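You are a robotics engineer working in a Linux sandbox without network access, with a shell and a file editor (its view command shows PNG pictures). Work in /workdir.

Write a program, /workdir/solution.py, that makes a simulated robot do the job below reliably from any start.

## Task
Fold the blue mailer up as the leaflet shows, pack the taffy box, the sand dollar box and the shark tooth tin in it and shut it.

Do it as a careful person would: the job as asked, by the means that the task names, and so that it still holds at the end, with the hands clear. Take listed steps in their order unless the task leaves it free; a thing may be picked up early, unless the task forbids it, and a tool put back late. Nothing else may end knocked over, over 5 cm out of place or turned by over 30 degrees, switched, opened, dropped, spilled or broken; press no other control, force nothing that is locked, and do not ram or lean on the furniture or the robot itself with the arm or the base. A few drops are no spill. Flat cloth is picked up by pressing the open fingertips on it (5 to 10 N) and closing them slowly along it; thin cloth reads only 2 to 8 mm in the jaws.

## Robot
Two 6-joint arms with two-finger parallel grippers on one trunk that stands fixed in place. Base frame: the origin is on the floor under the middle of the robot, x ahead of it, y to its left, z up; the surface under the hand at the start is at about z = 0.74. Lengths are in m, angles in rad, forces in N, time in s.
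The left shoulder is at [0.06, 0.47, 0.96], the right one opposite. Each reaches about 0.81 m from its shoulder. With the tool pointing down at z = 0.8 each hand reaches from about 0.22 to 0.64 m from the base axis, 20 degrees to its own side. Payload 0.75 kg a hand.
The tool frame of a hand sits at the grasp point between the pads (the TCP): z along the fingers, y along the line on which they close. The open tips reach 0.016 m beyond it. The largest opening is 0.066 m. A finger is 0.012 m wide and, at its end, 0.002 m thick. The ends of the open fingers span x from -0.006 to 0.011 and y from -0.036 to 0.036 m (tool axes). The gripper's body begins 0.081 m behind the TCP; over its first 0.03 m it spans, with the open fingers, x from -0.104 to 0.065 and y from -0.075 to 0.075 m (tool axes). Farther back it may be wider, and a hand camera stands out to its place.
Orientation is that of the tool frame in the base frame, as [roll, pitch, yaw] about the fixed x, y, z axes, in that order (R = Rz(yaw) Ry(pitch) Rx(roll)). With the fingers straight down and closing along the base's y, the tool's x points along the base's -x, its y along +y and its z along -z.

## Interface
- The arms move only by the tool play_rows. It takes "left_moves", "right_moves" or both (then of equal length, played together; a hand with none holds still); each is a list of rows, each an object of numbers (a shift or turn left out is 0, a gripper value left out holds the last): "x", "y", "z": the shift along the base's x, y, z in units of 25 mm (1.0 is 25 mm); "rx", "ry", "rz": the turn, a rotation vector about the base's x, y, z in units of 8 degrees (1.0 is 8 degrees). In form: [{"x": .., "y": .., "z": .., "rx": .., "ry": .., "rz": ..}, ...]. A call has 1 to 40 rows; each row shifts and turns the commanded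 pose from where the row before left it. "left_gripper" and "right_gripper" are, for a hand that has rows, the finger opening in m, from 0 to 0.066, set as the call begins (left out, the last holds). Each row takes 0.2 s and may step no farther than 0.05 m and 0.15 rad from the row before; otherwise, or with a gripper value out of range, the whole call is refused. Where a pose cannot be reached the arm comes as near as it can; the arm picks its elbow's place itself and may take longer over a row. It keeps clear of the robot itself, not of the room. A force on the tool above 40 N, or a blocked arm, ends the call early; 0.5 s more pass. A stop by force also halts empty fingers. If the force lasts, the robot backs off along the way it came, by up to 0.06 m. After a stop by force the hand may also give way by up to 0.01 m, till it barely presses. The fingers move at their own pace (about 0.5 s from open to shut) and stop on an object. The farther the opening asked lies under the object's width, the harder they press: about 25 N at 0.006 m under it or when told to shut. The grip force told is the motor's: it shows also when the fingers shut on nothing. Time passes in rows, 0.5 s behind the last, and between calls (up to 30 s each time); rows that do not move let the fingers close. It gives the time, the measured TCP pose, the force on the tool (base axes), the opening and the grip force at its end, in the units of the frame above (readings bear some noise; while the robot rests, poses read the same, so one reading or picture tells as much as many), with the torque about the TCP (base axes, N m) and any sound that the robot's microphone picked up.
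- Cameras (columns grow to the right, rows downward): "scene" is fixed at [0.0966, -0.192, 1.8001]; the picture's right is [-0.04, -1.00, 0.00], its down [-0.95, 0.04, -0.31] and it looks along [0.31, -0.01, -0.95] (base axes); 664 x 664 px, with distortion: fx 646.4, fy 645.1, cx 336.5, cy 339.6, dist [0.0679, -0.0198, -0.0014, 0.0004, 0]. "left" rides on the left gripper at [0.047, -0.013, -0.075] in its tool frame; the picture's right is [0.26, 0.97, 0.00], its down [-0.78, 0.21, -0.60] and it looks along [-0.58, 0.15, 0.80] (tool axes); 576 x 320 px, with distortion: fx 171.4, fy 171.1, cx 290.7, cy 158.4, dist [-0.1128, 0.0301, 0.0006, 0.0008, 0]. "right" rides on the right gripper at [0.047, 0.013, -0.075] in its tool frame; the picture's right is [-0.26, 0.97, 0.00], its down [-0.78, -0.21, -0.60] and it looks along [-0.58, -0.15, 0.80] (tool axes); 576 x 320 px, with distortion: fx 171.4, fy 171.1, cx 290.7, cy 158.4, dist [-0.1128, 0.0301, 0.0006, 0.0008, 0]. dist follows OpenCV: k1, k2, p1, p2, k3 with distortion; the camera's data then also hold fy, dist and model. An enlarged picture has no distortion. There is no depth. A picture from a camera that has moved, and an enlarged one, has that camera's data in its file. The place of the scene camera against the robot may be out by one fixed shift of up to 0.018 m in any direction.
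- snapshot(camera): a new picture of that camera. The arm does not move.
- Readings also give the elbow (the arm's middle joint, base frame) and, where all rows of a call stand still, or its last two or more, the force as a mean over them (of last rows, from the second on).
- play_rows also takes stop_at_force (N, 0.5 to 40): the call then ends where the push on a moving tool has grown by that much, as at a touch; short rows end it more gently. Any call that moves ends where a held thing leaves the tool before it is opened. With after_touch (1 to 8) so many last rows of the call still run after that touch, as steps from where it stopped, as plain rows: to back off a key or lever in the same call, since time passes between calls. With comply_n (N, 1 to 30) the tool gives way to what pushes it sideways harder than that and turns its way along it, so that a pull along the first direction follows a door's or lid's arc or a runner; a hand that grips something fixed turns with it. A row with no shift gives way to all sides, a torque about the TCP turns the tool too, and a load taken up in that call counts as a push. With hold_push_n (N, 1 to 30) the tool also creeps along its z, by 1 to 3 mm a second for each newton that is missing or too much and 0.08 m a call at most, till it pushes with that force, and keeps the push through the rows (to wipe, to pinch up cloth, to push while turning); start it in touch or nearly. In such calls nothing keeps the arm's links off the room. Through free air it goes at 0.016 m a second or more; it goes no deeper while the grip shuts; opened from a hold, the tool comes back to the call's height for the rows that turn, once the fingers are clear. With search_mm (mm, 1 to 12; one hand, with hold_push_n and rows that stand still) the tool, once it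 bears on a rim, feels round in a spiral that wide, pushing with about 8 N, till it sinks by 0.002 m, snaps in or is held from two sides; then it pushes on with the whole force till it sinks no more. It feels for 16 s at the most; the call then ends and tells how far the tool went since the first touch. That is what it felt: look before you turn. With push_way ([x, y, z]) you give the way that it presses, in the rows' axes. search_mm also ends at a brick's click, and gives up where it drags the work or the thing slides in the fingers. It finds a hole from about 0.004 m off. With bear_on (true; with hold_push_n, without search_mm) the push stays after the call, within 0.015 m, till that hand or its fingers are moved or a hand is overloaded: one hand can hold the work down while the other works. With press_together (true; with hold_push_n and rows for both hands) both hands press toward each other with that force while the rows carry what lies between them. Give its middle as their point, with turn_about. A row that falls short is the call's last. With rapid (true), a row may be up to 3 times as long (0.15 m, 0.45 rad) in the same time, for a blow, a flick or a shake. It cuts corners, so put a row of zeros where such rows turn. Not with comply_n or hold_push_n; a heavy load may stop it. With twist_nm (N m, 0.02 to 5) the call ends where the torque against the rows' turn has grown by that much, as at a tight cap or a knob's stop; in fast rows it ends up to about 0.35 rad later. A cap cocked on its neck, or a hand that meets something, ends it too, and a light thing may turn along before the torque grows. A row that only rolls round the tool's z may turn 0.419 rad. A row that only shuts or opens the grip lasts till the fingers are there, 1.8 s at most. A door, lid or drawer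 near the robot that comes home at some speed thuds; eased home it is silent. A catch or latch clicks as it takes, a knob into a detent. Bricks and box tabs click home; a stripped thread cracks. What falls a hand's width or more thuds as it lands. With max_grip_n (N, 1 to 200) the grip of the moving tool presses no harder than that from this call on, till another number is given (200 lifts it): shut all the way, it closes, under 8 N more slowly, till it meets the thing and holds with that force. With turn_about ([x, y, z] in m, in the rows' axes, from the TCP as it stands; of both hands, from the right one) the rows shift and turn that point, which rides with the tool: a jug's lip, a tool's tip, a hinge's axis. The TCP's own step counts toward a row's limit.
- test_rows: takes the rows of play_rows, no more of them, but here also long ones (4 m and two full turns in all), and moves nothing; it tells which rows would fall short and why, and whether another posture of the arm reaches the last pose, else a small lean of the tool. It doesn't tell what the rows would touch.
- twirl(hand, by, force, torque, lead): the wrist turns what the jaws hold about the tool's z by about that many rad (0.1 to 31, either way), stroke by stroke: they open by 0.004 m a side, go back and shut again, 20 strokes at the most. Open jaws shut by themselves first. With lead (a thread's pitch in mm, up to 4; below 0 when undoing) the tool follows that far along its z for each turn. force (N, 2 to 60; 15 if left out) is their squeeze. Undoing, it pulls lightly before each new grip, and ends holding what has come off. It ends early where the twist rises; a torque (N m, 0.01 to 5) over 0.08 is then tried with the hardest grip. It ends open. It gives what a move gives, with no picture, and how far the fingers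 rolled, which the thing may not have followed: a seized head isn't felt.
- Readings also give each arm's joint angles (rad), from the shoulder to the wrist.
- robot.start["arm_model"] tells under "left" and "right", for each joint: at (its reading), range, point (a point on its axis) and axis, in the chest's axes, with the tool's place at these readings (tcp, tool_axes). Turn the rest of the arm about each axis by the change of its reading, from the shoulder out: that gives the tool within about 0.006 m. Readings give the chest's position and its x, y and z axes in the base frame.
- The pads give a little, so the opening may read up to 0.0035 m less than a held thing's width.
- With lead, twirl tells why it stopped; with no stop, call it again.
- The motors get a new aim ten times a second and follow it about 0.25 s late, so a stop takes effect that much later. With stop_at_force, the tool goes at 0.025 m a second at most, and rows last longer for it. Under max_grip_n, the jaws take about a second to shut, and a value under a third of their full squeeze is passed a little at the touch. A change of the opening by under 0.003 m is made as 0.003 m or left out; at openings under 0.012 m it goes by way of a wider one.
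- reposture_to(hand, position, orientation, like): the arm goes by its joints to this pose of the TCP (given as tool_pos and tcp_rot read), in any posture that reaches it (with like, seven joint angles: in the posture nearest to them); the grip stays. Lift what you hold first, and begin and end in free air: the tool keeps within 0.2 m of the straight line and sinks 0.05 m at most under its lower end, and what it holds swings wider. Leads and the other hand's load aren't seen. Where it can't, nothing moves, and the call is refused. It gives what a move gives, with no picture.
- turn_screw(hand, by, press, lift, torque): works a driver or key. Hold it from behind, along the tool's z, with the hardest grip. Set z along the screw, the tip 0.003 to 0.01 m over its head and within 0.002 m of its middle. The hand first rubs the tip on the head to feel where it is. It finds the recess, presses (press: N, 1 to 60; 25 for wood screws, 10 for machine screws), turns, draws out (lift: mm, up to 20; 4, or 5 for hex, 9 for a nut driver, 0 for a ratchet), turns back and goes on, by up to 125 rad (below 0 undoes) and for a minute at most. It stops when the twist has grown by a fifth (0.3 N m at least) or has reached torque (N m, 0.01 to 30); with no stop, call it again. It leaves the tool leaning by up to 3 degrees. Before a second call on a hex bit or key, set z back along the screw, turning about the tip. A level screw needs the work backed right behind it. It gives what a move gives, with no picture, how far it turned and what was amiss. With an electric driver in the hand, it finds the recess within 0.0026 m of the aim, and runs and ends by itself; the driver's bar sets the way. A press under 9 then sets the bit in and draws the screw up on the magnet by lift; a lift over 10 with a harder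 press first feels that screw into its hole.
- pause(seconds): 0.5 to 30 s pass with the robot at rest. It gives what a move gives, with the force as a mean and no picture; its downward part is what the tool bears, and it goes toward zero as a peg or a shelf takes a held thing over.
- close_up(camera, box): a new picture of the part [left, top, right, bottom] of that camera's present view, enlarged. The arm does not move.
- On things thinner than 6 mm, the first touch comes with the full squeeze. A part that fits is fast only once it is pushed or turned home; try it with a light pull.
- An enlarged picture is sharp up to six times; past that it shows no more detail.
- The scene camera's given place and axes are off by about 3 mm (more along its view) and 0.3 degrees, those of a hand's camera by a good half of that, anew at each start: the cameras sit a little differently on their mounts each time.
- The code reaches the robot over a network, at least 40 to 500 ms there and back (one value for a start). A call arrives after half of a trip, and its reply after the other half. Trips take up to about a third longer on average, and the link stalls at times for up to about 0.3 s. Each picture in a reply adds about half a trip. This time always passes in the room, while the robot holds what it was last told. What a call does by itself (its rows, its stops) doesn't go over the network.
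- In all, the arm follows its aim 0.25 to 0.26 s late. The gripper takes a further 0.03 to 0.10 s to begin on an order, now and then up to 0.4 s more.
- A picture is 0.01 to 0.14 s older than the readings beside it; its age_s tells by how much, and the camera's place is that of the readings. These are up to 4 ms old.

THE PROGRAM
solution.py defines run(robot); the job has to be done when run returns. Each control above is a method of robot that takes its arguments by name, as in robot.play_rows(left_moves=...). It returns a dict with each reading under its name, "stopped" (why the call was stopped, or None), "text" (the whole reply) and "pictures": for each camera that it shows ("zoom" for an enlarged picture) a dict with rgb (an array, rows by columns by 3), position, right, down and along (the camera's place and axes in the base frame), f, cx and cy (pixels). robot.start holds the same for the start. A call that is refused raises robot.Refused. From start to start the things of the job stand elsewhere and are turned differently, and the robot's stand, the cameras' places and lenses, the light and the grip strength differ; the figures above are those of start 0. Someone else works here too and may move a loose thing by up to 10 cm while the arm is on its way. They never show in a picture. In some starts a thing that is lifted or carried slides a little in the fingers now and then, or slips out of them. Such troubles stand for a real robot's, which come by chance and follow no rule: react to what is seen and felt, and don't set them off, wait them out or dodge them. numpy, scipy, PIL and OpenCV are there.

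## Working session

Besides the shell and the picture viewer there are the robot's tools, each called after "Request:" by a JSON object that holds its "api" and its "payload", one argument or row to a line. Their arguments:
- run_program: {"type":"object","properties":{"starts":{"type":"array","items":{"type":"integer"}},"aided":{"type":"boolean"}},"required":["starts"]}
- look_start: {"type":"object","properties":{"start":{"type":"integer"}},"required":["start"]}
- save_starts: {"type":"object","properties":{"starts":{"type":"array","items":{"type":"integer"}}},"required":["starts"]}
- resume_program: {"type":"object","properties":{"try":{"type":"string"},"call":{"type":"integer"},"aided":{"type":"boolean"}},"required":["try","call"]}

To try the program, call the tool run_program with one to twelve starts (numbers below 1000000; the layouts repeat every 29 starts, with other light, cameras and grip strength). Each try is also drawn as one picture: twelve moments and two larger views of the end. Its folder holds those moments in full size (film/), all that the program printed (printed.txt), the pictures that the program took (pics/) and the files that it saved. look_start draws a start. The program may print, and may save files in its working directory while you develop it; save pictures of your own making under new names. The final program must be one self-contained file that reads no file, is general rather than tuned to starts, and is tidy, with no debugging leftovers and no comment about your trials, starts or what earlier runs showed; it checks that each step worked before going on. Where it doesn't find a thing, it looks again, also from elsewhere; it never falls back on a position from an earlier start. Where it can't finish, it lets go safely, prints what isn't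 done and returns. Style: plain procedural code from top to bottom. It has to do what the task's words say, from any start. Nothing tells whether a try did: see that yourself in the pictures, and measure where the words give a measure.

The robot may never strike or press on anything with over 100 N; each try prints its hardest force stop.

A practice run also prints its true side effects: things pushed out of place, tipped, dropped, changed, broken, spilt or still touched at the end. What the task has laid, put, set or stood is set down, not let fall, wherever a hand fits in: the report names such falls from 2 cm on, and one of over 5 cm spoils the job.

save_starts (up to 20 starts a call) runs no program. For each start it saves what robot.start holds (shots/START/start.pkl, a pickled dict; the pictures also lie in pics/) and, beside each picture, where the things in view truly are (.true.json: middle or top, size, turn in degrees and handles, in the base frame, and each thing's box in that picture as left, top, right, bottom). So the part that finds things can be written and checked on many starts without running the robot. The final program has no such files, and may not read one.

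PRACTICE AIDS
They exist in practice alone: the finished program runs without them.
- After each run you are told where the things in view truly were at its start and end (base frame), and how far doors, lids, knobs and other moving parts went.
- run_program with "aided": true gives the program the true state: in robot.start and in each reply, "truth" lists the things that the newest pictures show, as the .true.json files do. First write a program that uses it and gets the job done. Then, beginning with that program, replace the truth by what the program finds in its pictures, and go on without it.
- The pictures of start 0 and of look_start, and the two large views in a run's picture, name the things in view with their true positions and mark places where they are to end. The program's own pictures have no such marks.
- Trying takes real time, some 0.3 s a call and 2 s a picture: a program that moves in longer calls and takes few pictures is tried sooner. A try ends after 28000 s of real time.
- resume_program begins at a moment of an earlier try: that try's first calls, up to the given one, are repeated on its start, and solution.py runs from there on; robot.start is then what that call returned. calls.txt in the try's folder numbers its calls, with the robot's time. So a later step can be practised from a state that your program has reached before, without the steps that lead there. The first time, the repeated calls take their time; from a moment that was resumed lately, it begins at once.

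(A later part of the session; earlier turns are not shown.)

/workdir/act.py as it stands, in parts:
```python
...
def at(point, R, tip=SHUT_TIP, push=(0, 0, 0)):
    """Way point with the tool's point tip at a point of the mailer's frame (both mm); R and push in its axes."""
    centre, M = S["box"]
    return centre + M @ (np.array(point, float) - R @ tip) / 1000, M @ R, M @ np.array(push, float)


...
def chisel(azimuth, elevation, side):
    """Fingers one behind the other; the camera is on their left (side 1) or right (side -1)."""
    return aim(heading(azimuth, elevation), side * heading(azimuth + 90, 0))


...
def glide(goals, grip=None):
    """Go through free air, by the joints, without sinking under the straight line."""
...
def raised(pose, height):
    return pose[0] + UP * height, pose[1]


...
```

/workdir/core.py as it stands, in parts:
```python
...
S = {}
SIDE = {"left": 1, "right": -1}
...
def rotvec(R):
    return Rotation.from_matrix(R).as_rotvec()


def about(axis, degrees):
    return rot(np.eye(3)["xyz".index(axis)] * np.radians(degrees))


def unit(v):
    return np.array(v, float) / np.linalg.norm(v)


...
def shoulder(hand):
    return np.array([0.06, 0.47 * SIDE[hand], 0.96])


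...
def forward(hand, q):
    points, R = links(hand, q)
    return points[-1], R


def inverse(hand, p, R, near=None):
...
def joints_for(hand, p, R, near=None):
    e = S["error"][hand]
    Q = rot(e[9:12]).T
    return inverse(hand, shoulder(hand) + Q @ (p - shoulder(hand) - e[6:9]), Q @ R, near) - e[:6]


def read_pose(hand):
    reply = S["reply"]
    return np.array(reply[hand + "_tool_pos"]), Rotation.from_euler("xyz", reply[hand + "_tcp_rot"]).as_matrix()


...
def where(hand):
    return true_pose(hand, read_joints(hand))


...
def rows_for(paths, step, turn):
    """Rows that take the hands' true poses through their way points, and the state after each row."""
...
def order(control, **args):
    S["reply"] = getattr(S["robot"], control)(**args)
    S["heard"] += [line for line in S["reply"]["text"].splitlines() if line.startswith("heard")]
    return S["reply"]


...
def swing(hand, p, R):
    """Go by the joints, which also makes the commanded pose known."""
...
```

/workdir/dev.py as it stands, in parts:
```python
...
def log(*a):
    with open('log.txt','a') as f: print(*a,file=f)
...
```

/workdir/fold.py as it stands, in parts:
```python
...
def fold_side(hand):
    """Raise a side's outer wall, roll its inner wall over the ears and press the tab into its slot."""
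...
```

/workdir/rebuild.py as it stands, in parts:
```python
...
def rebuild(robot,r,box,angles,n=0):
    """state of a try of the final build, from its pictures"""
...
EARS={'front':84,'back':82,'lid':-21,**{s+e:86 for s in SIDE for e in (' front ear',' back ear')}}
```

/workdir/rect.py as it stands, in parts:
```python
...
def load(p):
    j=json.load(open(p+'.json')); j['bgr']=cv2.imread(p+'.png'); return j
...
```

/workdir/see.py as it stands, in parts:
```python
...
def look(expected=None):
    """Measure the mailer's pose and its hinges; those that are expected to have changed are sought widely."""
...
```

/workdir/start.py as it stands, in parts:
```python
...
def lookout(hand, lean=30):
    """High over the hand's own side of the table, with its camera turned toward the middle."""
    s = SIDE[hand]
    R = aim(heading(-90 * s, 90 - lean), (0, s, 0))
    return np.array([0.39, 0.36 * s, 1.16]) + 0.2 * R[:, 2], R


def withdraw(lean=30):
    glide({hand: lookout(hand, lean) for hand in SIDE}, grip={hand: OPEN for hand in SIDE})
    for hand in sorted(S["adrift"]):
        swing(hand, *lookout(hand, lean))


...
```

```bash
cd /workdir && cat items.py; cat > t37.py <<'E'
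# hand camera places at the lookout through a run
import sys,glob,json,numpy as np
for r in sys.argv[1:]:
    print('==',r, 'swings:',[l.split()[0] for l in open(r+'/calls.txt') if 'reposture' in l])
    for h in ('left','right'):
        fs=sorted(glob.glob(r+'/pics/*_%s.json'%h)); P=np.array([json.load(open(f))['position'] for f in fs]); ref=P[3]
        print(h,' '.join('%s(%d %d %d)'%(f.split('/')[-1][:3],*((p-ref)*1e3).round()) for f,p in zip(fs,P) if np.linalg.norm(p-ref)<.04))
E
python3 t37.py runs/075_start3023 runs/076_start3023 runs/075_start3024 runs/076_start3024
```

```text
def strain(hand, p, R):
    """How ill a pose suits the arm; over 1 it is out of bounds."""
    q = inverse(hand, p, R)
    wrist = p - 0.2 * R[:, 2] - shoulder(hand)
    from_trunk = p[0] + (np.array([(0, 45, -90), (0, -45, -90), (30, 0, -80), (0, 0, -200)]) @ R[0]).min() / 1000
    return max(np.linalg.norm(wrist) / 0.588, q[1] / 1.16, abs(q[3]) / 2.2, abs(q[5]) / 2.85, q[4] / 2.1, 1.25 - q[4],
               0.22 / max(np.linalg.norm(wrist[:2]), 0.01), 0.215 / max(from_trunk, 0.01))


def grasp_pose(place, R, height=0.0):
    return place + (height + 0.006) * UP - R @ SHUT_TIP / 1000, R


def choose_grasp(hand, place, yaws, tilts):
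    """Of the axes that can reach an item, those that are upright and keep the hand on its near side; or None."""
    corners = np.array([(0, 75, -85), (0, -75, -85), (65, 0, -80), (-104, 0, -95)]) / 1000
    best = (np.inf, None)
    for yaw, tilt in grid(yaws, tilts):
        R = about("z", yaw) @ about("y", -tilt) @ DOWN
        if max(strain(hand, *grasp_pose(place, R, height)) for height in (0, 0.07)) < 1:
            cost = abs(tilt) + 4 * abs(inverse(hand, *grasp_pose(place, R))[5]) \
                + 600 * max(0, place[0] + (corners @ R[0]).max() - 0.54)
            best = min(best, (cost, R, tilt), key=lambda grasp: grasp[0])
    return best[1:]


def on_table(name):
    """Whether an item's place on the table is known, or can be found from one set of views or another."""
    for leans in ((-14, 10, 30), (-25, 0, 20, 42)):
        if S["items"].get(name) is None:
            views = [coloured(view) for view in survey(leans)]
            S["items"][name] = find_item(name, views, REGION)
    return S["items"][name] is not None


def locate(name):
    if not on_table(name):
        raise Upset(name + " is not on the table")
    return S["items"][name]


def hand_for(place):
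    return "left" if place[1] > 0 else "right"


def look_closely(name, hand):
    """Look at an item from just above it; true if it still lies where it was taken to lie."""
    place = S["items"][name][0]
    wait(0.5)
    view = hand_view(hand)
    keep(name[:4], [view])  #dev
    found = S["items"][name] = find_item(name, [coloured(view)], square(place, 0.12, 0.006))
    log(' ', name, 'seen', found and ((found[0] - place) * 1e3).round(), itemoff(name))  #dev
    return found is not None and np.linalg.norm(found[0] - place) < 0.025


def unfit(name, places):
    """How ill these places suit an item: off the bare table or near its edge, or close to another item."""
    half = ITEMS[name].max() / 2
    spots = places[:, None] + np.r_[ring(half + 0.03, 0), ring(half + 0.01, 0), ring(half / 2, 0)]
    cost = 10 * (1 - lookup(S["table"], (spots[..., :2] - REGION[0])[..., ::-1] / 0.008).mean(1))
    for other, found in S["items"].items():
        if found is not None and other != name:
            cost += 30 * np.maximum(0, half + ITEMS[other].max() / 2 + 0.045 - np.linalg.norm(places - found[0], axis=1))
    return cost


def pull_nearer(name, hand):
    """Press on an item that lies too far off to be grasped, and slide it toward the shoulder."""
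    place, s = S["items"][name][0], SIDE[hand]
    turns = np.array([0, -15, 15, -30, 30])
    ways = np.array([about("z", turn) @ unit((shoulder(hand) - place) * (1, 1, 0)) for turn in turns])
    way = ways[(unfit(name, place + 0.08 * ways) + 0.02 * np.abs(turns)).argmin()]
    choices = [chisel(np.degrees(np.arctan2(-way[1], -way[0])) + turn * s, elevation, -s)
               for turn, elevation in grid((0, 15, 30), range(30, 80, 5))]
    R = min(choices, key=lambda R: max(strain(hand, *grasp_pose(place + d * way, R, height))
                                       for d, height in grid((0, 0.08), (0.01, 0.08))))
    pose = lambda d, height, force=0: (*grasp_pose(S["items"][name][0] + d * way, R, THICK - 0.005 + height),
                                       force * (0.5 * way * (d > 0) - UP))
    log('  pull', np.degrees(np.arcsin(-R[2, 2])).round(), np.degrees(inverse(hand, *pose(0, 0)[:2])).round(), np.degrees(inverse(hand, *pose(0.08, 0)[:2])).round())  #dev
    glide({hand: pose(0, 0.06)}, grip={hand: 0})
    if look_closely(name, hand):
        move({hand: [pose(0, 0.008)]})
        trim(hand)
        move({hand: [pose(0, 0), pose(0, 0, 6), pose(0.01, 0, 6), pose(0.08, 0, 6), pose(0.08, 0.003)]}, step=0.008)
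        S["items"][name] = S["items"][name][0] + 0.07 * way, S["items"][name][1]
        log('  pulled', itemoff(name))  #dev
    rise(hand)


def in_fingers(name, hand):
    return -0.006 < S["reply"][hand + "_grip_width"] - ITEMS[name][1] < 0.004


def check_held(name, hand):
    if not in_fingers(name, hand):
        raise Upset(name + " is not in the fingers")


def pick(name, tilts):
    """Take an item off the table; tilts gives, for a hand, the leans of the tool that will do."""
    unseen = np.full(3, np.inf)
    for _ in range(6):
        place, yaw = locate(name)
        hand = hand_for(place)
        yaws = yaw + np.arange(0, 360, {TAFFY: 180, SAND: 90, TIN: 15}[name])
        R, *tilt = choose_grasp(hand, place, yaws, tilts(hand))
        if R is None:
            pull_nearer(name, hand)
            continue
        glide({hand: grasp_pose(place, R, 0.07)}, grip={hand: OPEN})
        if np.linalg.norm(place - unseen) > 0.006 and not look_closely(name, hand):
            unseen = place if S["items"][name] is None else unseen
            continue
        place, now = S["items"].pop(name)
        period = 180 if name == TAFFY else 90
        twist = (now - yaw + period / 2) % period - period / 2
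        if abs(twist) > 20:
            S["items"][name] = place, now
            continue
        R = about("z", twist) @ R
        move({hand: [grasp_pose(place, R, 0.022)]})
        trim(hand)
        move({hand: [grasp_pose(place, R)]}, step=0.008)
        move({hand: [grasp_pose(place, R)] * 6}, grip={hand: 0}, max_grip_n=9)
        show('gripped', hand)  #dev
        check_held(name, hand)
        S["held"] = name, hand, place, R
        move({hand: [grasp_pose(place, R, 0.028)]}, step=0.012)
        check_held(name, hand)
        return hand, tilt[0]
    raise Upset(name + " can't be grasped")


def obstruction(name, places):
    """How far an item at these places reaches into the room that the folding takes."""
    half = ITEMS[name].max() / 2
    in_lane = np.minimum(0.4 - np.abs(places[..., 1]), 0.09 - np.abs(places[..., 0] - 0.375))
    return half + np.maximum(in_lane, 0.3 - np.linalg.norm(places - WORK, axis=-1))


def parking_place(name, hand, tilt):
    """A bare spot on that hand's side, out of the way of the folding, and the axes with which to reach it."""
    s = SIDE[hand]
    places = SURFACE[(s * SURFACE[:, 1] > 0.15) & (np.linalg.norm(SURFACE - shoulder(hand), axis=1) < 0.6)]
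    cost = unfit(name, places) + 10 * np.maximum(0, obstruction(name, places)) \
        + np.linalg.norm(places[:, :2] - (0.37, 0.42 * s), axis=1)
    yaws = {TAFFY: (0, 180), SAND: (0, 90, 180, 270), TIN: range(0, 360, 30)}[name]
    for place in places[cost.argsort()]:
        R = choose_grasp(hand, place, yaws, [tilt])[0]
        if R is not None:
            return place, R
    raise Upset("there is no place for the " + name)


def put_down(name, hand, place, R):
    glide({hand: grasp_pose(place, R, 0.03)})
    check_held(name, hand)
    move({hand: [grasp_pose(place, R, 0.01)]})
    trim(hand)
    move({hand: [(*grasp_pose(place, R), -UP)]}, step=0.004)
    S["held"] = None
    move({hand: [grasp_pose(place, R)] * 2}, grip={hand: OPEN}, max_grip_n=200)
    move({hand: [grasp_pose(place, R, 0.07)]})
    S["items"][name] = place, yaw_of(about("z", -90) @ R[:, [1, 0, 2]])


def park(name):
    """Set an item aside, if it lies where the folding needs the room."""
    if obstruction(name, locate(name)[0]) < -0.03:
        return True
    hand, tilt = pick(name, lambda hand: range(-35, 36, 5))
    place, R = parking_place(name, hand, tilt)
    put_down(name, hand, place, R)
    look_closely(name, hand)
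    glide({hand: lookout(hand)})
    return np.linalg.norm(locate(name)[0] - place) < 0.04


def seen_inside(name, pictures):
    spots = S["box"][0] + grid(around(0, 0.056, 0.004), around(0, 0.028, 0.004), [0]) @ S["box"][1].T
    marks = item_marks(name, 0.003 + THICK * (name != TAFFY))
    found = best_place([coloured(view) for view in pictures], marks, spots[:, :2], [0])
    log(' ', name, 'inside %.2f' % found[0], local(found[1]).round(), truthof(name))  #dev
    return found[0] > 0.3


def pack(name):
    """Lay the taffy box on the mailer's floor, the two small things side by side on it."""
    if not on_table(name):
        return seen_inside(name, look())
    u, base = {TAFFY: (0, 3), SAND: (-29, 19), TIN: (29, 19)}[name]
    far = lambda hand: np.linalg.norm((at((u, 0, 0), DOWN)[0] - shoulder(hand))[:2]) - 0.572
    hand, tilt = pick(name, lambda hand: [-np.clip(300 * far(hand), 0, 15)])
    s = -SIDE[hand]
    R = about("z", 90 - 90 * s) @ about("y", -tilt) @ DOWN
    glide({hand: at((215 * s, -50, 38), R)})
    glance()
    move({hand: [at(point, R) for point in ((205 * s, -50, 83), (u, -50, 80), (u, -20, 71), (u, -8, base + 26))]},
         step=0.02)
    check_held(name, hand)
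    trim(hand)
    move({hand: [at((u, -3, base + 10), R), at((u, -2, base + 7), R)]}, step=0.005)
    show('down', hand)  #dev
    S["held"], opening = None, min(OPEN, S["reply"][hand + "_grip_width"] + 0.007)
    move({hand: [at((u, -2, base + 8), R)] * 3}, grip={hand: opening}, max_grip_n=200)
    move({hand: [at(point, R) for point in ((u, -3, base + 20), (u, -15, 66), (u, -50, 80), (150 * s, -50, 95))]},
         step=0.015)
    withdraw()
    return seen_inside(name, look())
== runs/075_start3023 swings: ['2', '3']
left 015(0 0 0) 117(-1 -3 4) 131(-1 -1 2) 171(0 -2 8) 297(1 -3 5) 303(1 -3 7) 317(2 -3 10) 352(-1 -1 4) 387(-1 -2 5) 392(0 -2 7) 425(1 -2 5) 430(1 -2 7) 463(0 -2 6) 468(1 -2 8) 500(1 -1 6) 506(2 -1 9) 518(2 -1 11) 523(2 -1 11) 555(1 -2 7) 560(2 -2 9)
right 016(0 0 0) 118(-1 -7 0) 132(-3 -8 2) 172(-3 -9 1) 298(-2 -7 2) 318(-1 -6 0) 353(0 -7 1) 388(-1 -5 -1) 426(-1 -7 1) 464(-1 -7 1) 501(0 -7 0) 519(0 -6 0) 556(0 -6 1)
== runs/076_start3023 swings: ['2', '3', '391', '392', '447', '448']
left 015(0 0 0) 148(-1 -3 7) 277(-2 -2 1) 285(-1 -2 4) 298(-1 -2 6) 333(-3 -4 1) 370(-2 -3 1) 376(-1 -3 3) 441(-1 -3 -3) 499(-1 -3 -3)
right 016(0 0 0) 149(-3 -9 3) 278(-2 -8 0) 299(-1 -8 0) 334(-2 -8 0) 371(-1 -7 -1) 442(-2 -6 -2) 448(-2 -7 -3) 500(-1 -7 -2)
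== runs/075_start3024 swings: ['2', '3']
left 015(0 0 0) 097(-3 -2 -1) 112(-6 -3 -1) 154(-4 -2 1) 268(-4 -1 1) 275(-4 -2 3) 288(-4 -2 5) 324(-6 -3 0) 359(-4 -3 2) 364(-3 -3 4) 435(-6 -1 2) 440(-4 -31 11) 446(-5 -1 3) 458(-5 0 4) 464(-5 0 4) 476(-5 0 4) 481(-5 0 4) 536(-5 -2 2) 541(-5 -31 11) 555(-5 -2 1) 572(-5 -2 0) 586(-6 -2 1)
right 016(0 0 0) 099(-2 -4 -4) 113(-2 -3 -4) 155(-3 -4 -2) 269(-1 -2 -3) 289(-2 -2 -2) 325(-2 -2 -2) 360(-3 -2 -2) 436(-2 -2 -4) 441(-4 30 3) 459(-2 -3 -3) 477(-3 -2 -2) 537(-4 -2 -3) 542(-6 29 4) 548(-3 -4 -2) 556(-2 -2 -4) 562(-2 -2 -4) 573(-1 -1 -4) 580(-1 -1 -4) 587(-5 -3 -4) 593(-5 -4 -4)
== runs/076_start3024 swings: ['2', '3', '370', '371', '426', '427']
left 015(0 0 0) 148(-3 -2 -1) 266(-3 0 -2) 274(-2 -1 0) 287(-2 -1 3) 322(-4 -2 -2) 359(-2 -1 0) 365(-1 -1 1) 417(-4 -3 -5) 476(-4 -3 -5)
right 016(0 0 0) 149(-2 -1 2) 267(-3 -4 -3) 288(-4 -4 -4) 323(-3 -4 -3) 360(-3 -4 -3) 418(-3 -2 -6) 425(-4 -3 -7) 477(-3 -3 -6)
```

```bash
cd /workdir && cat > e36.py <<'E'
def run(robot):
    rebuild(robot,'075_start3023',(.386,0,-90),EARS,346)
    log('text',robot.start['text'])
    for h in SIDE: log(h,read_pose(h)[0],'true-lookout',((where(h)[0]-lookout(h)[0])*1e3).round(1))
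    for rows in ([{}],[{'x':40.}],[{'z':-60.}]):
        r=robot.test_rows(left_moves=rows); log({k:v for k,v in r.items() if k!='pictures'})
E
./B rebuild.py e36.py
```

```text
(no output)
```

Request:
{"api": "resume_program", "payload": {
  "try": "075_start3023",
  "call": 346
}}

```text
start 3023: the program ran to its end; ended at 541 s after 3 calls; force stops 0; side effects: none; picture: runs/078_start3023/film.png
truly, at the start (base frame, m): blue mailer middle [0.337, 0.014, 0.741], turned -127.0 degrees; taffy box middle [0.46, 0.309, 0.748], turned -120.0 degrees; blue mailer inside top [0.34, 0.012, 0.743], turned -127.0 degrees; sand dollar box middle [0.562, -0.231, 0.748], turned -94.0 degrees; shark tooth tin middle [0.408, -0.303, 0.748], turned 61.0 degrees; blue mailer left front ear middle [0.337, 0.147, 0.741], turned to -0.0 degrees (shut 90.0, open 0.0); blue mailer left outer wall middle [0.407, 0.108, 0.741], turned to -0.0 degrees (shut 90.0, open 0.0); blue mailer front wall middle [0.272, 0.062, 0.741], turned to 0.0 degrees (shut 90.0, open 0.0); blue mailer left wall top middle [0.426, 0.134, 0.741], turned to -0.0 degrees (shut 90.0, open 0.0); blue mailer left inner wall middle [0.445, 0.16, 0.741], turned to -0.0 degrees (shut 90.0, open 0.0); blue mailer left back ear middle [0.464, 0.053, 0.741], turned to 0.0 degrees (shut 90.0, open 0.0); blue mailer back wall middle [0.402, -0.034, 0.741], turned to -0.0 degrees (shut 90.0, open 0.0); blue mailer right wall top middle [0.248, -0.106, 0.741], turned to -0.0 degrees (shut 90.0, open 0.0); blue mailer right outer wall middle [0.267, -0.08, 0.741], turned to -0.0 degrees (shut 90.0, open 0.0); blue mailer right inner wall middle [0.229, -0.132, 0.741], turned to -0.0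 degrees (shut 90.0, open 0.0); blue mailer right back ear middle [0.336, -0.119, 0.741], turned to 0.0 degrees (shut 90.0, open 0.0)
truly, at the end (base frame, m): blue mailer middle [0.382, -0.003, 0.741], turned -91.0 degrees; taffy box middle [0.368, 0.453, 0.748], turned 179.0 degrees; blue mailer inside top [0.386, -0.003, 0.743], turned -91.0 degrees; sand dollar box middle [0.465, -0.438, 0.748], turned 179.0 degrees; shark tooth tin middle [0.363, -0.436, 0.748], turned 31.0 degrees; blue mailer right lid wing middle [0.46, -0.101, 0.845], turned to 1.4 degrees (shut 90.0, open 0.0); blue mailer left lid wing middle [0.462, 0.095, 0.845], turned to 1.5 degrees (shut 90.0, open 0.0); blue mailer right inner wall middle [0.38, -0.184, 0.742], turned to -0.0 degrees (shut 90.0, open 0.0); blue mailer left inner wall middle [0.384, 0.179, 0.742], turned to -0.0 degrees (shut 90.0, open 0.0); blue mailer right wall top middle [0.381, -0.153, 0.742], turned to 0.2 degrees (shut 90.0, open 0.0); blue mailer left wall top middle [0.383, 0.147, 0.742], turned to 0.1 degrees (shut 90.0, open 0.0); blue mailer right back ear middle [0.413, -0.09, 0.771], turned to 85.7 degrees (shut 90.0, open 0.0); blue mailer left back ear middle [0.415, 0.084, 0.771], turned to 85.2 degrees (shut 90.0, open 0.0); blue mailer right front ear middle [0.351, -0.088, 0.77], turned to 88.5 degrees (shut 90.0, open 0.0); blue mailer left front ear middle [0.353, 0.083, 0.77], turned to 88.0 degrees (shut 90.0, open 0.0); blue mailer right outer wall middle [0.381, -0.12, 0.742], turned to 0.3 degrees (shut 90.0, open 0.0)
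truly, parts that move: blue mailer left front ear turns from 90 (shut) to 0 (open) degrees: -0 at the start, -0 to 88 on the way, 88 at the end; blue mailer left outer wall turns from 90 (shut) to 0 (open) degrees: -0 at the start, -0 to -0 on the way, -0 at the end; blue mailer front wall turns from 90 (shut) to 0 (open) degrees: 0 at the start, 0 to 0 on the way, 0 at the end; blue mailer left wall top turns from 90 (shut) to 0 (open) degrees: -0 at the start, -0 to 0.1 on the way, 0.1 at the end; blue mailer left inner wall turns from 90 (shut) to 0 (open) degrees: -0 at the start, -0 to -0 on the way, -0 at the end; blue mailer left back ear turns from 90 (shut) to 0 (open) degrees: 0 at the start, 0 to 85.2 on the way, 85.2 at the end; blue mailer back wall turns from 90 (shut) to 0 (open) degrees: -0 at the start, -0 to -0 on the way, -0 at the end; blue mailer right wall top turns from 90 (shut) to 0 (open) degrees: -0 at the start, -0 to 0.2 on the way, 0.2 at the end
```

```bash
cd /workdir && cat $(./L)/log.txt | cut -c1-900
```

```text
text 2.27 times; it has an f, cx and cy of its own
left [0.3934 0.2577 0.9968] true-lookout [-0.8  0.9  3.7]
right [ 0.3871 -0.2634  0.9905] true-lookout [-0.6  1.4 -0.3]
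{'stopped': None, 'text': 'every row is in reach', 'every row is in reach': ''}
{'stopped': None, 'text': 'left hand would fall short: row 1 (row 1: the arm is stretched; short by 0.772 m and 0.0 rad; no clear posture reaches the last pose from here)', 'left hand would fall short': 'row 1 (row 1: the arm is stretched; short by 0.772 m and 0.0 rad; no clear posture reaches the last pose from here)'}
{'stopped': None, 'text': 'left hand would fall short: row 1 (row 1: joint 2 at its end (1 is at the shoulder); short by 1.035 m and 0.0 rad; no clear posture reaches the last pose from here)', 'left hand would fall short': 'row 1 (row 1: joint 2 at its end (1 is at the shoulder); short by 1.035 m and 0.0 rad; no clear posture reaches the last pose from here)'}
```

```bash
cd /workdir && cat > e36.py <<'E'
def wiggle(h):
    out=[]
    for k,d in (('z',1),('z',-1),('y',1),('y',-1),('x',1),('x',-1)):
        order('play_rows',**{h+'_moves':[{k:2.*d-.01*d},{k:-1.*d},{k:-1.*d+.01*d},{},{}]}); out.append(read_pose(h))
    return out
def believed():
    global move
    real=move; res={}
    P=about("x", 8) @ chisel(0, 35, -1)
    prev={'left':at((-180,20,90),P)[:2],'right':raised(at((-35,-3,3),about("x", 6) @ chisel(180, 62, -1)),.1)}
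    keepa=dict(S['arm'])
    for h in SIDE:
        q=joints_for(h,*prev[h]); S['arm'][h]={'goal':prev[h],'q':q,'trail':q,'way':np.zeros(6),'command':forward(h,q)}
    def fake(paths,step,turn,grip=None):
        rows,states=rows_for(paths,step,turn)
        for h in paths: res[h]=states[h][-1]
    move=fake; glide({h:lookout(h) for h in SIDE}); move=real; S['arm']=keepa
    return res
def probe():
    B=believed()
    for h in SIDE:
        a=wiggle(h); p,R=B[h]['command']; q=inverse(h,p,R); like=q*[-SIDE[h],1,1,-SIDE[h],1,-SIDE[h]]
        order("reposture_to", hand=h, position=p.tolist(), like=np.insert(like, 2, 0).tolist(),orientation=Rotation.from_matrix(R).as_euler("xyz").tolist())
        b=wiggle(h); log(h,'way',B[h]['way'].round(1))
        for x,y in zip(a,b): log('  ',((x[0]-y[0])*1e3).round(1),np.degrees(rotvec(x[1]@y[1].T)).round(2))
def run(robot):
    rebuild(robot,'075_start3023',(.386,0,-90),EARS,346); probe()
E
./B rebuild.py e36.py
```

```text
(no output)
```

Request:
{"api": "resume_program", "payload": {
  "try": "075_start3023",
  "call": 346
}}

```text
start 3023: the program ran to its end; ended at 582 s after 26 calls; force stops 0; side effects: none; picture: runs/079_start3023/film.png
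truly, at the start (base frame, m): blue mailer middle [0.337, 0.014, 0.741], turned -127.0 degrees; taffy box middle [0.46, 0.309, 0.748], turned -120.0 degrees; blue mailer inside top [0.34, 0.012, 0.743], turned -127.0 degrees; sand dollar box middle [0.562, -0.231, 0.748], turned -94.0 degrees; shark tooth tin middle [0.408, -0.303, 0.748], turned 61.0 degrees; blue mailer left front ear middle [0.337, 0.147, 0.741], turned to -0.0 degrees (shut 90.0, open 0.0); blue mailer left outer wall middle [0.407, 0.108, 0.741], turned to -0.0 degrees (shut 90.0, open 0.0); blue mailer front wall middle [0.272, 0.062, 0.741], turned to 0.0 degrees (shut 90.0, open 0.0); blue mailer left wall top middle [0.426, 0.134, 0.741], turned to -0.0 degrees (shut 90.0, open 0.0); blue mailer left inner wall middle [0.445, 0.16, 0.741], turned to -0.0 degrees (shut 90.0, open 0.0); blue mailer left back ear middle [0.464, 0.053, 0.741], turned to 0.0 degrees (shut 90.0, open 0.0); blue mailer back wall middle [0.402, -0.034, 0.741], turned to -0.0 degrees (shut 90.0, open 0.0); blue mailer right wall top middle [0.248, -0.106, 0.741], turned to -0.0 degrees (shut 90.0, open 0.0); blue mailer right outer wall middle [0.267, -0.08, 0.741], turned to -0.0 degrees (shut 90.0, open 0.0); blue mailer right inner wall middle [0.229, -0.132, 0.741], turned to -0.0 degrees (shut 90.0, open 0.0); blue mailer right back ear middle [0.336, -0.119, 0.741], turned to 0.0 degrees (shut 90.0, open 0.0)
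truly, at the end (base frame, m): blue mailer middle [0.382, -0.003, 0.741], turned -91.0 degrees; taffy box middle [0.368, 0.453, 0.748], turned 179.0 degrees; blue mailer inside top [0.386, -0.003, 0.743], turned -91.0 degrees; sand dollar box middle [0.465, -0.438, 0.748], turned 179.0 degrees; shark tooth tin middle [0.363, -0.436, 0.748], turned 31.0 degrees; blue mailer right lid wing middle [0.46, -0.101, 0.845], turned to 1.4 degrees (shut 90.0, open 0.0); blue mailer left lid wing middle [0.462, 0.095, 0.845], turned to 1.5 degrees (shut 90.0, open 0.0); blue mailer right inner wall middle [0.38, -0.184, 0.742], turned to -0.0 degrees (shut 90.0, open 0.0); blue mailer left inner wall middle [0.384, 0.179, 0.742], turned to -0.0 degrees (shut 90.0, open 0.0); blue mailer right wall top middle [0.381, -0.153, 0.742], turned to 0.2 degrees (shut 90.0, open 0.0); blue mailer left wall top middle [0.383, 0.147, 0.742], turned to 0.1 degrees (shut 90.0, open 0.0); blue mailer right back ear middle [0.413, -0.09, 0.771], turned to 85.7 degrees (shut 90.0, open 0.0); blue mailer right front ear middle [0.351, -0.088, 0.77], turned to 88.5 degrees (shut 90.0, open 0.0); blue mailer left back ear middle [0.415, 0.084, 0.771], turned to 85.2 degrees (shut 90.0, open 0.0); blue mailer right outer wall middle [0.381, -0.12, 0.742], turned to 0.3 degrees (shut 90.0, open 0.0); blue mailer left front ear middle [0.353, 0.083, 0.77], turned to 88.0 degrees (shut 90.0, open 0.0)
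truly, parts that move: blue mailer left front ear turns from 90 (shut) to 0 (open) degrees: -0 at the start, -0 to 88 on the way, 88 at the end; blue mailer left outer wall turns from 90 (shut) to 0 (open) degrees: -0 at the start, -0 to 0.1 on the way, 0.1 at the end; blue mailer front wall turns from 90 (shut) to 0 (open) degrees: 0 at the start, 0 to 0 on the way, 0 at the end; blue mailer left wall top turns from 90 (shut) to 0 (open) degrees: -0 at the start, -0 to 0.1 on the way, 0.1 at the end; blue mailer left inner wall turns from 90 (shut) to 0 (open) degrees: -0 at the start, -0 to -0 on the way, -0 at the end; blue mailer left back ear turns from 90 (shut) to 0 (open) degrees: 0 at the start, 0 to 85.2 on the way, 85.2 at the end; blue mailer back wall turns from 90 (shut) to 0 (open) degrees: -0 at the start, -0 to -0 on the way, -0 at the end; blue mailer right wall top turns from 90 (shut) to 0 (open) degrees: -0 at the start, -0 to 0.2 on the way, 0.2 at the end
```

```bash
cd /workdir && cat $(./L)/log.txt $(./L)/printed.txt | cut -c1-300
```

```text
left way [ 1. -1. -1.  1.  1.  1.]
   [-1.7 -0.3  7. ] [-0.06  0.04 -0.15]
   [-0.8 -0.1  4.8] [-0.12  0.14  0.13]
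   [-0.7 -1.8  2.7] [-0.01  0.14 -0.21]
   [ 2.7 -0.2  4.8] [-0.12  0.09 -0.12]
   [ 0.6 -1.   6.7] [-0.01  0.25 -0.28]
   [ 2.3 -0.8  4.9] [ 0.05  0.15 -0.21]
right way [-1. -1.  1.  1.  1.  1.]
   [-1.7  1.7 -0.5] [0.28 0.21 0.24]
   [-2.5  1.3  0.3] [ 0.23 -0.    0.29]
   [-0.3  0.1  0.1] [0.23 0.1  0.06]
   [ 0.6 -1.2  0.2] [ 0.23 -0.05  0.03]
   [-0.9  0.2  1.7] [ 0.29  0.   -0.06]
   [ 0.9 -1.5  1.2] [ 0.29  0.1  -0.05]
```

```bash
cd /workdir
cat > mon.py <<'E'
import re
def shortfall(h,d):
    p,R=S['arm'][h]['command']; d=unit(d); s=shoulder(h)
    goal=p+1.6*d; way=unit(goal-s); k=np.cross(R[:,2],way); spin=unit(k)*np.arctan2(np.linalg.norm(k),R[:,2]@way)
    row=dict(zip(("x","y","z","rx","ry","rz"),map(float,np.r_[1.6*d/.025,np.degrees(spin)/8])))
    t=S['robot'].r.test_rows(**{h+'_moves':[row]})['text']; m=re.search(r'short by (\S+) m and (\S+) rad',t)
    return (np.linalg.norm(goal-s)-float(m[1]))*1e3 if m else np.nan, t
E
cat > e36.py <<'E'
def run(robot):
    rebuild(robot,'075_start3023',(.386,0,-90),EARS,346)
    for h in SIDE: swing(h,*lookout(h))
    D=((.4,0,1),(1,0,.1),(.5,-1,.2))
    log(shortfall('left',D[0]))
    for pose in (lookout('left'),raised(lookout('left'),-.08),(np.array([.39,.2,.86]),chisel(0,80,-1)),(np.array([.39,.2,.86]),chisel(0,45,1))):
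        glide({'left':pose}); log([round(shortfall('left',d)[0],1) for d in D])
    order('play_rows',left_moves=[{'z':.2}]); log('+5z',[round(shortfall('left',d)[0],1) for d in D])
    log(S['reply']['text'],list(S['reply']))
E
./B rebuild.py mon.py e36.py
```

```text
(no output)
```

Request:
{"api": "resume_program", "payload": {
  "try": "075_start3023",
  "call": 346
}}

```text
start 3023: the program crashed; ended at 544 s after 6 calls; force stops 0; side effects: none; picture: runs/080_start3023/film.png
truly, at the start (base frame, m): blue mailer middle [0.337, 0.014, 0.741], turned -127.0 degrees; taffy box middle [0.46, 0.309, 0.748], turned -120.0 degrees; blue mailer inside top [0.34, 0.012, 0.743], turned -127.0 degrees; sand dollar box middle [0.562, -0.231, 0.748], turned -94.0 degrees; shark tooth tin middle [0.408, -0.303, 0.748], turned 61.0 degrees; blue mailer left front ear middle [0.337, 0.147, 0.741], turned to -0.0 degrees (shut 90.0, open 0.0); blue mailer left outer wall middle [0.407, 0.108, 0.741], turned to -0.0 degrees (shut 90.0, open 0.0); blue mailer front wall middle [0.272, 0.062, 0.741], turned to 0.0 degrees (shut 90.0, open 0.0); blue mailer left wall top middle [0.426, 0.134, 0.741], turned to -0.0 degrees (shut 90.0, open 0.0); blue mailer left inner wall middle [0.445, 0.16, 0.741], turned to -0.0 degrees (shut 90.0, open 0.0); blue mailer left back ear middle [0.464, 0.053, 0.741], turned to 0.0 degrees (shut 90.0, open 0.0); blue mailer back wall middle [0.402, -0.034, 0.741], turned to -0.0 degrees (shut 90.0, open 0.0); blue mailer right wall top middle [0.248, -0.106, 0.741], turned to -0.0 degrees (shut 90.0, open 0.0); blue mailer right outer wall middle [0.267, -0.08, 0.741], turned to -0.0 degrees (shut 90.0, open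 0.0); blue mailer right inner wall middle [0.229, -0.132, 0.741], turned to -0.0 degrees (shut 90.0, open 0.0); blue mailer right back ear middle [0.336, -0.119, 0.741], turned to 0.0 degrees (shut 90.0, open 0.0)
truly, at the end (base frame, m): blue mailer middle [0.382, -0.003, 0.741], turned -91.0 degrees; taffy box middle [0.368, 0.453, 0.748], turned 179.0 degrees; blue mailer inside top [0.386, -0.003, 0.743], turned -91.0 degrees; sand dollar box middle [0.465, -0.438, 0.748], turned 179.0 degrees; shark tooth tin middle [0.363, -0.436, 0.748], turned 31.0 degrees; blue mailer right lid wing middle [0.46, -0.101, 0.845], turned to 1.4 degrees (shut 90.0, open 0.0); blue mailer left lid wing middle [0.462, 0.095, 0.845], turned to 1.5 degrees (shut 90.0, open 0.0); blue mailer right inner wall middle [0.38, -0.184, 0.742], turned to -0.0 degrees (shut 90.0, open 0.0); blue mailer left inner wall middle [0.384, 0.179, 0.742], turned to -0.0 degrees (shut 90.0, open 0.0); blue mailer right wall top middle [0.381, -0.153, 0.742], turned to 0.2 degrees (shut 90.0, open 0.0); blue mailer left wall top middle [0.383, 0.147, 0.742], turned to 0.1 degrees (shut 90.0, open 0.0); blue mailer right back ear middle [0.413, -0.09, 0.771], turned to 85.7 degrees (shut 90.0, open 0.0); blue mailer left back ear middle [0.415, 0.084, 0.771], turned to 85.2 degrees (shut 90.0, open 0.0); blue mailer right front ear middle [0.351, -0.088, 0.77], turned to 88.5 degrees (shut 90.0, open 0.0); blue mailer left front ear middle [0.353, 0.083, 0.77], turned to 88.0 degrees (shut 90.0, open 0.0); blue mailer right outer wall middle [0.381, -0.12, 0.742], turned to 0.3 degrees (shut 90.0, open 0.0)
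truly, parts that move: blue mailer left front ear turns from 90 (shut) to 0 (open) degrees: -0 at the start, -0 to 88 on the way, 88 at the end; blue mailer left outer wall turns from 90 (shut) to 0 (open) degrees: -0 at the start, -0 to 0.1 on the way, 0.1 at the end; blue mailer front wall turns from 90 (shut) to 0 (open) degrees: 0 at the start, 0 to 0 on the way, 0 at the end; blue mailer left wall top turns from 90 (shut) to 0 (open) degrees: -0 at the start, -0 to 0.1 on the way, 0.1 at the end; blue mailer left inner wall turns from 90 (shut) to 0 (open) degrees: -0 at the start, -0 to -0 on the way, -0 at the end; blue mailer left back ear turns from 90 (shut) to 0 (open) degrees: 0 at the start, 0 to 85.2 on the way, 85.2 at the end; blue mailer back wall turns from 90 (shut) to 0 (open) degrees: -0 at the start, -0 to -0 on the way, -0 at the end; blue mailer right wall top turns from 90 (shut) to 0 (open) degrees: -0 at the start, -0 to 0.2 on the way, 0.2 at the end
Traceback (most recent call last):
  File "solution.py", line 1719, in run
    glide({'left':pose}); log([round(shortfall('left',d)[0],1) for d in D])
                                     ~~~~~~~~~^^^^^^^^^^
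  File "solution.py", line 1711, in shortfall
    t=S['robot'].r.test_rows(**{h+'_moves':[row]})['text']; m=re.search(r'short by (\S+) m and (\S+) rad',t)
      ~~~~~~~~~~~~~~~~~~~~~~^^^^^^^^^^^^^^^^^^^^^^
Refused: 63.68238017343931 is not a number from -60 to 60
```

```bash
cd /workdir && cat $(./L)/log.txt $(./L)/printed.txt | cut -c1-700; ./F > /dev/null
```

```text
(np.float64(531.7084402428828), 'left hand would fall short: row 1 (row 1: the arm is stretched; short by 1.261 m and 1.78 rad; no clear posture reaches the last pose from here)')
Traceback (most recent call last):
  File "solution.py", line 1719, in run
    glide({'left':pose}); log([round(shortfall('left',d)[0],1) for d in D])
                                     ~~~~~~~~~^^^^^^^^^^
  File "solution.py", line 1711, in shortfall
    t=S['robot'].r.test_rows(**{h+'_moves':[row]})['text']; m=re.search(r'short by (\S+) m and (\S+) rad',t)
      ~~~~~~~~~~~~~~~~~~~~~~^^^^^^^^^^^^^^^^^^^^^^
Refused: 63.68238017343931 is not a number from -60 to 60
```

```bash
cd /workdir && cat > e36.py <<'E'
def wiggle(h):
    out=[]
    for k,d in (('z',1),('z',-1),('y',1),('y',-1),('x',1),('x',-1)):
        order('play_rows',**{h+'_moves':[{k:2.*d-.01*d},{k:-1.*d},{k:-1.*d+.01*d},{},{}]}); out.append(read_pose(h))
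    return out
def believed():
    global move
    real=move; res={}
    P=about("x", 8) @ chisel(0, 35, -1)
    prev={'left':at((-180,20,90),P)[:2],'right':raised(at((-35,-3,3),about("x", 6) @ chisel(180, 62, -1)),.1)}
    keepa=dict(S['arm'])
    for h in SIDE:
        q=joints_for(h,*prev[h]); S['arm'][h]={'goal':prev[h],'q':q,'trail':q,'way':np.zeros(6),'command':forward(h,q)}
    def fake(paths,step,turn,grip=None):
        rows,states=rows_for(paths,step,turn)
        for h in paths: res[h]=states[h][-1]
    move=fake; glide({h:lookout(h) for h in SIDE}); move=real; S['arm']=keepa
    return res
def inject(h,d):
    order('play_rows',**{h+'_moves':[dict(zip('xyz',map(float,np.array(d)/25)))]})
def run(robot):
    rebuild(robot,'075_start3024',(.386,0,-90),EARS,320)
    B=believed(); off={}
    for h in SIDE:
        a=wiggle(h); p,R=B[h]['command']; q=inverse(h,p,R); like=q*[-SIDE[h],1,1,-SIDE[h],1,-SIDE[h]]
        order("reposture_to", hand=h, position=p.tolist(), like=np.insert(like, 2, 0).tolist(),orientation=Rotation.from_matrix(R).as_euler("xyz").tolist())
        b=wiggle(h); off[h]=np.mean([(x[0]-y[0])*1e3 for x,y in zip(a,b)],0)
        log(h,'offset',off[h].round(1),np.mean([np.degrees(rotvec(x[1]@y[1].T)) for x,y in zip(a,b)],0).round(2))
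    withdraw(); look(dict(EARS)); look()
    for h in SIDE: inject(h,off[h])
    try: log(fold_side('left'))
    except Upset as e: log('UPSET',e)
E
./B rebuild.py e36.py
```

```text
(no output)
```

Request:
{"api": "resume_program", "payload": {
  "try": "075_start3024",
  "call": 320,
  "aided": true
}}

```text
start 3024: the program ran to its end; ended at 644 s after 116 calls; force stops 0; side effects: none; picture: runs/081_start3024/film.png
truly, at the start (base frame, m): blue mailer middle [0.331, -0.031, 0.741], turned -69.0 degrees; taffy box middle [0.614, 0.269, 0.748], turned -145.0 degrees; blue mailer inside top [0.335, -0.029, 0.743], turned -69.0 degrees; sand dollar box middle [0.57, -0.139, 0.748], turned 23.0 degrees; shark tooth tin middle [0.486, -0.273, 0.748], turned -151.0 degrees; blue mailer right inner wall middle [0.396, -0.2, 0.741], turned to -0.0 degrees (shut 90.0, open 0.0); blue mailer right wall top middle [0.384, -0.171, 0.741], turned to -0.0 degrees (shut 90.0, open 0.0); blue mailer right outer wall middle [0.373, -0.141, 0.741], turned to -0.0 degrees (shut 90.0, open 0.0); blue mailer right front ear middle [0.295, -0.159, 0.741], turned to -0.0 degrees (shut 90.0, open 0.0); blue mailer right back ear middle [0.443, -0.103, 0.741], turned to 0.0 degrees (shut 90.0, open 0.0); blue mailer left back ear middle [0.367, 0.098, 0.741], turned to 0.0 degrees (shut 90.0, open 0.0); blue mailer front wall middle [0.256, -0.059, 0.741], turned to 0.0 degrees (shut 90.0, open 0.0); blue mailer left outer wall middle [0.29, 0.079, 0.741], turned to -0.0 degrees (shut 90.0, open 0.0); blue mailer left wall top middle [0.278, 0.109, 0.741], turned to -0.0 degrees (shut 90.0, open 0.0); blue mailer left inner wall middle [0.267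, 0.139, 0.741], turned to -0.0 degrees (shut 90.0, open 0.0); blue mailer left lid wing middle [0.446, 0.117, 0.741], turned to 0.0 degrees (shut 90.0, open 0.0)
truly, at the end (base frame, m): blue mailer middle [0.39, -0.004, 0.785], turned -84.0 degrees; taffy box middle [0.368, 0.454, 0.748], turned 0.0 degrees; sand dollar box middle [0.364, -0.436, 0.748], turned 180.0 degrees; shark tooth tin middle [0.56, -0.347, 0.748], turned -130.0 degrees; blue mailer left wall top middle [0.418, 0.124, 0.81], turned to 39.8 degrees (shut 90.0, open 0.0); blue mailer right inner wall middle [0.41, -0.184, 0.787], turned to 0.1 degrees (shut 90.0, open 0.0); blue mailer left front ear middle [0.389, 0.082, 0.827], turned to 88.1 degrees (shut 90.0, open 0.0); blue mailer right front ear middle [0.407, -0.088, 0.828], turned to 88.4 degrees (shut 90.0, open 0.0); blue mailer left inner wall middle [0.432, 0.099, 0.817], turned to 68.4 degrees (shut 90.0, open 0.0); blue mailer right wall top middle [0.406, -0.153, 0.787], turned to 0.2 degrees (shut 90.0, open 0.0); blue mailer left outer wall middle [0.398, 0.104, 0.797], turned to 51.3 degrees (shut 90.0, open 0.0); blue mailer right outer wall middle [0.402, -0.121, 0.786], turned to 1.1 degrees (shut 90.0, open 0.0); blue mailer front wall middle [0.386, -0.004, 0.846], turned to 84.7 degrees (shut 90.0, open 0.0); blue mailer left back ear middle [0.429, 0.088, 0.77], turned to 83.3 degrees (shut 90.0, open 0.0); blue mailer right back ear middle [0.447, -0.086, 0.77], turned to 83.8 degrees (shut 90.0, open 0.0); blue mailer left lid wing middle [0.512, 0.107, 0.751], turned to 1.2 degrees (shut 90.0, open 0.0)
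truly, parts that move: blue mailer right inner wall turns from 90 (shut) to 0 (open) degrees: -0 at the start, -0 to 0.1 on the way, 0.1 at the end; blue mailer right wall top turns from 90 (shut) to 0 (open) degrees: -0 at the start, -0 to 0.2 on the way, 0.2 at the end; blue mailer right outer wall turns from 90 (shut) to 0 (open) degrees: -0 at the start, -0 to 1.2 on the way, 1.1 at the end; blue mailer right front ear turns from 90 (shut) to 0 (open) degrees: -0 at the start, -26 to 159.3 on the way, 88.4 at the end; blue mailer right back ear turns from 90 (shut) to 0 (open) degrees: 0 at the start, -15.8 to 152.1 on the way, 83.8 at the end; blue mailer left back ear turns from 90 (shut) to 0 (open) degrees: 0 at the start, -15.8 to 149.7 on the way, 83.3 at the end; blue mailer front wall turns from 90 (shut) to 0 (open) degrees: 0 at the start, 0 to 145.7 on the way, 84.7 at the end; blue mailer left outer wall turns from 90 (shut) to 0 (open) degrees: -0 at the start, -0 to 90.2 on the way, 51.3 at the end
```

```bash
cd /workdir && sed 's/  */ /g' $(./L)/log.txt | cut -c1-150; ./F > /dev/null
```

```text
left offset [0.2 0.4 1.5] [ 0.02 -0. 0.07]
right offset [ 0.8 -0.1 1.2] [ 0.02 0.14 -0.02]
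 LOOK 1 err(3.9 -2.8 y-0.3) moved 3 mis 0.0191 1.39e+03 F=87(+nan) B=82(+nan) Lid=-19(+nan) lFE=86(-2) lBE=85(+2) rFE=86(-3) rBE=85(+1)
 LOOK 2 err(4.0 -2.8 y-0.3) moved 0 mis 0.0178 1.38e+03 
 LOOK 3 err(3.9 -2.3 y-0.1) moved 0 mis 0.0163 1.07e+03 
 hold r tip [13 -5 4] d [1 0 1] F [ 1 -1 21] w0 box(4 -3 y-0) B=81 F=86 Lid=-18 lBE=83 lFE=88 rBE=84 rFE=89
 LOOK 4 err(4.0 -2.8 y-0.3) moved 0 mis 0.0335 745 
 edge l tip [-208 -23 1] d [ 1 -1 1] F [-11 -6 2] w66 box(4 -3 y-0) 
 pried l tip [-187 -22 46] d [5 0 3] F [-6 0 -2] w66 box(4 -2 y-0) lI=37 lT=14
 let go l tip [-223 -22 26] d [0 0 1] F [1 1 4] w66 box(4 -3 y-0) lI=16 lT=-1
 under l tip [-196 -20 5] d [1 2 2] F [-2 -6 6] w36 box(4 -3 y-0) 
 up l tip [-74 -22 105] d [2 0 4] F [-8 -6 4] w36 box(5 -2 y-0) lBE=88 lI=28 lO=84 lT=8
 off l tip [-170 1 65] d [0 1 3] F [-3 -6 4] w48 box(5 -2 y-0) lBE=83 lI=18 lO=39 lT=1
 LOOK 5 err(4.3 -2.2 y0.0) moved 0 mis 0.0616 771 0.0616 771 lO=39(+0)
 o85 l tip [-95 -1 83] d [ 2 -1 2] F [-6 -6 4] w48 box(4 -2 y0) lBE=87 lO=82
 roll102 l tip [-67 -3 54] d [-2 -3 -4] F [-5 -4 7] w48 box(4 -2 y0) lI=68 lO=90 lT=62
 roll130 l tip [-48 2 29] d [-4 2 -1] F [-7 -5 5] w48 box(3 -2 y0) lO=87 lT=68
 pinch l tip [-75 -1 23] d [-2 -1 -2] F [ 9 5 -3] w39 box(0 -3 y-1) lI=73 lT=72
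 pinch l tip [-78 -2 22] d [-1 -2 0] F [10 5 0] w30 box(0 -4 y-1) lI=82
 pinch l tip [-81 -2 19] d [ 0 -2 0] F [12 8 1] w22 box(1 -4 y-1) lI=94
 pinch l tip [-85 -2 18] d [ 0 -2 0] F [ 7 4 -1] w13 box(2 -4 y-1) lI=108 lO=90 lT=68
 hard l tip [-86 -2 18] d [-1 -2 0] F [3 2 0] w8 box(2 -3 y0) lI=112
 eased l tip [-86 -2 18] d [-1 -2 2] F [-2 -1 24] w8 box(2 -3 y0) lT=70
 hard l tip [-83 3 23] d [2 3 6] F [ 7 6 -1] w8 box(5 3 y0) lT=66
 eased l tip [-84 3 22] d [1 3 6] F [ 6 4 25] w8 box(4 2 y0) 
 hard l tip [-83 3 23] d [2 3 6] F [7 5 1] w8 box(4 3 y0) t1 lI=115
 eased l tip [-86 1 20] d [-1 1 4] F [-2 -2 23] w8 box(2 1 y0) 
 hard l tip [-85 1 22] d [0 1 5] F [3 2 0] w8 box(2 1 y0) t1 
 eased l tip [-86 0 20] d [-1 0 4] F [-1 0 24] w8 box(1 1 y0) 
 hard l tip [-86 1 22] d [-1 1 5] F [5 3 0] w8 box(2 3 y0) 
 eased l tip [-87 -1 18] d [-2 -1 2] F [ 3 2 24] w8 box(1 2 y0) 
 off l tip [-85 0 100] d [0 0 0] F [ 1 2 -6] w40 box(4 -11 y5) t30 B=76 lBE=84 lI=69 lO=52 lT=40
 LOOK 6 FAIL err(-82.4 -73.0 y-57.6) moved 116 mis 0.579 -105 0.25 256 lO=47(-4) Lid=-1(+20)
 LOOK 7 FAIL err(-86.4 22.7 y-90.5) moved 45 mis 0.248 346 0.192 422 lO=75(+24) Lid=-1(+19)
False
```

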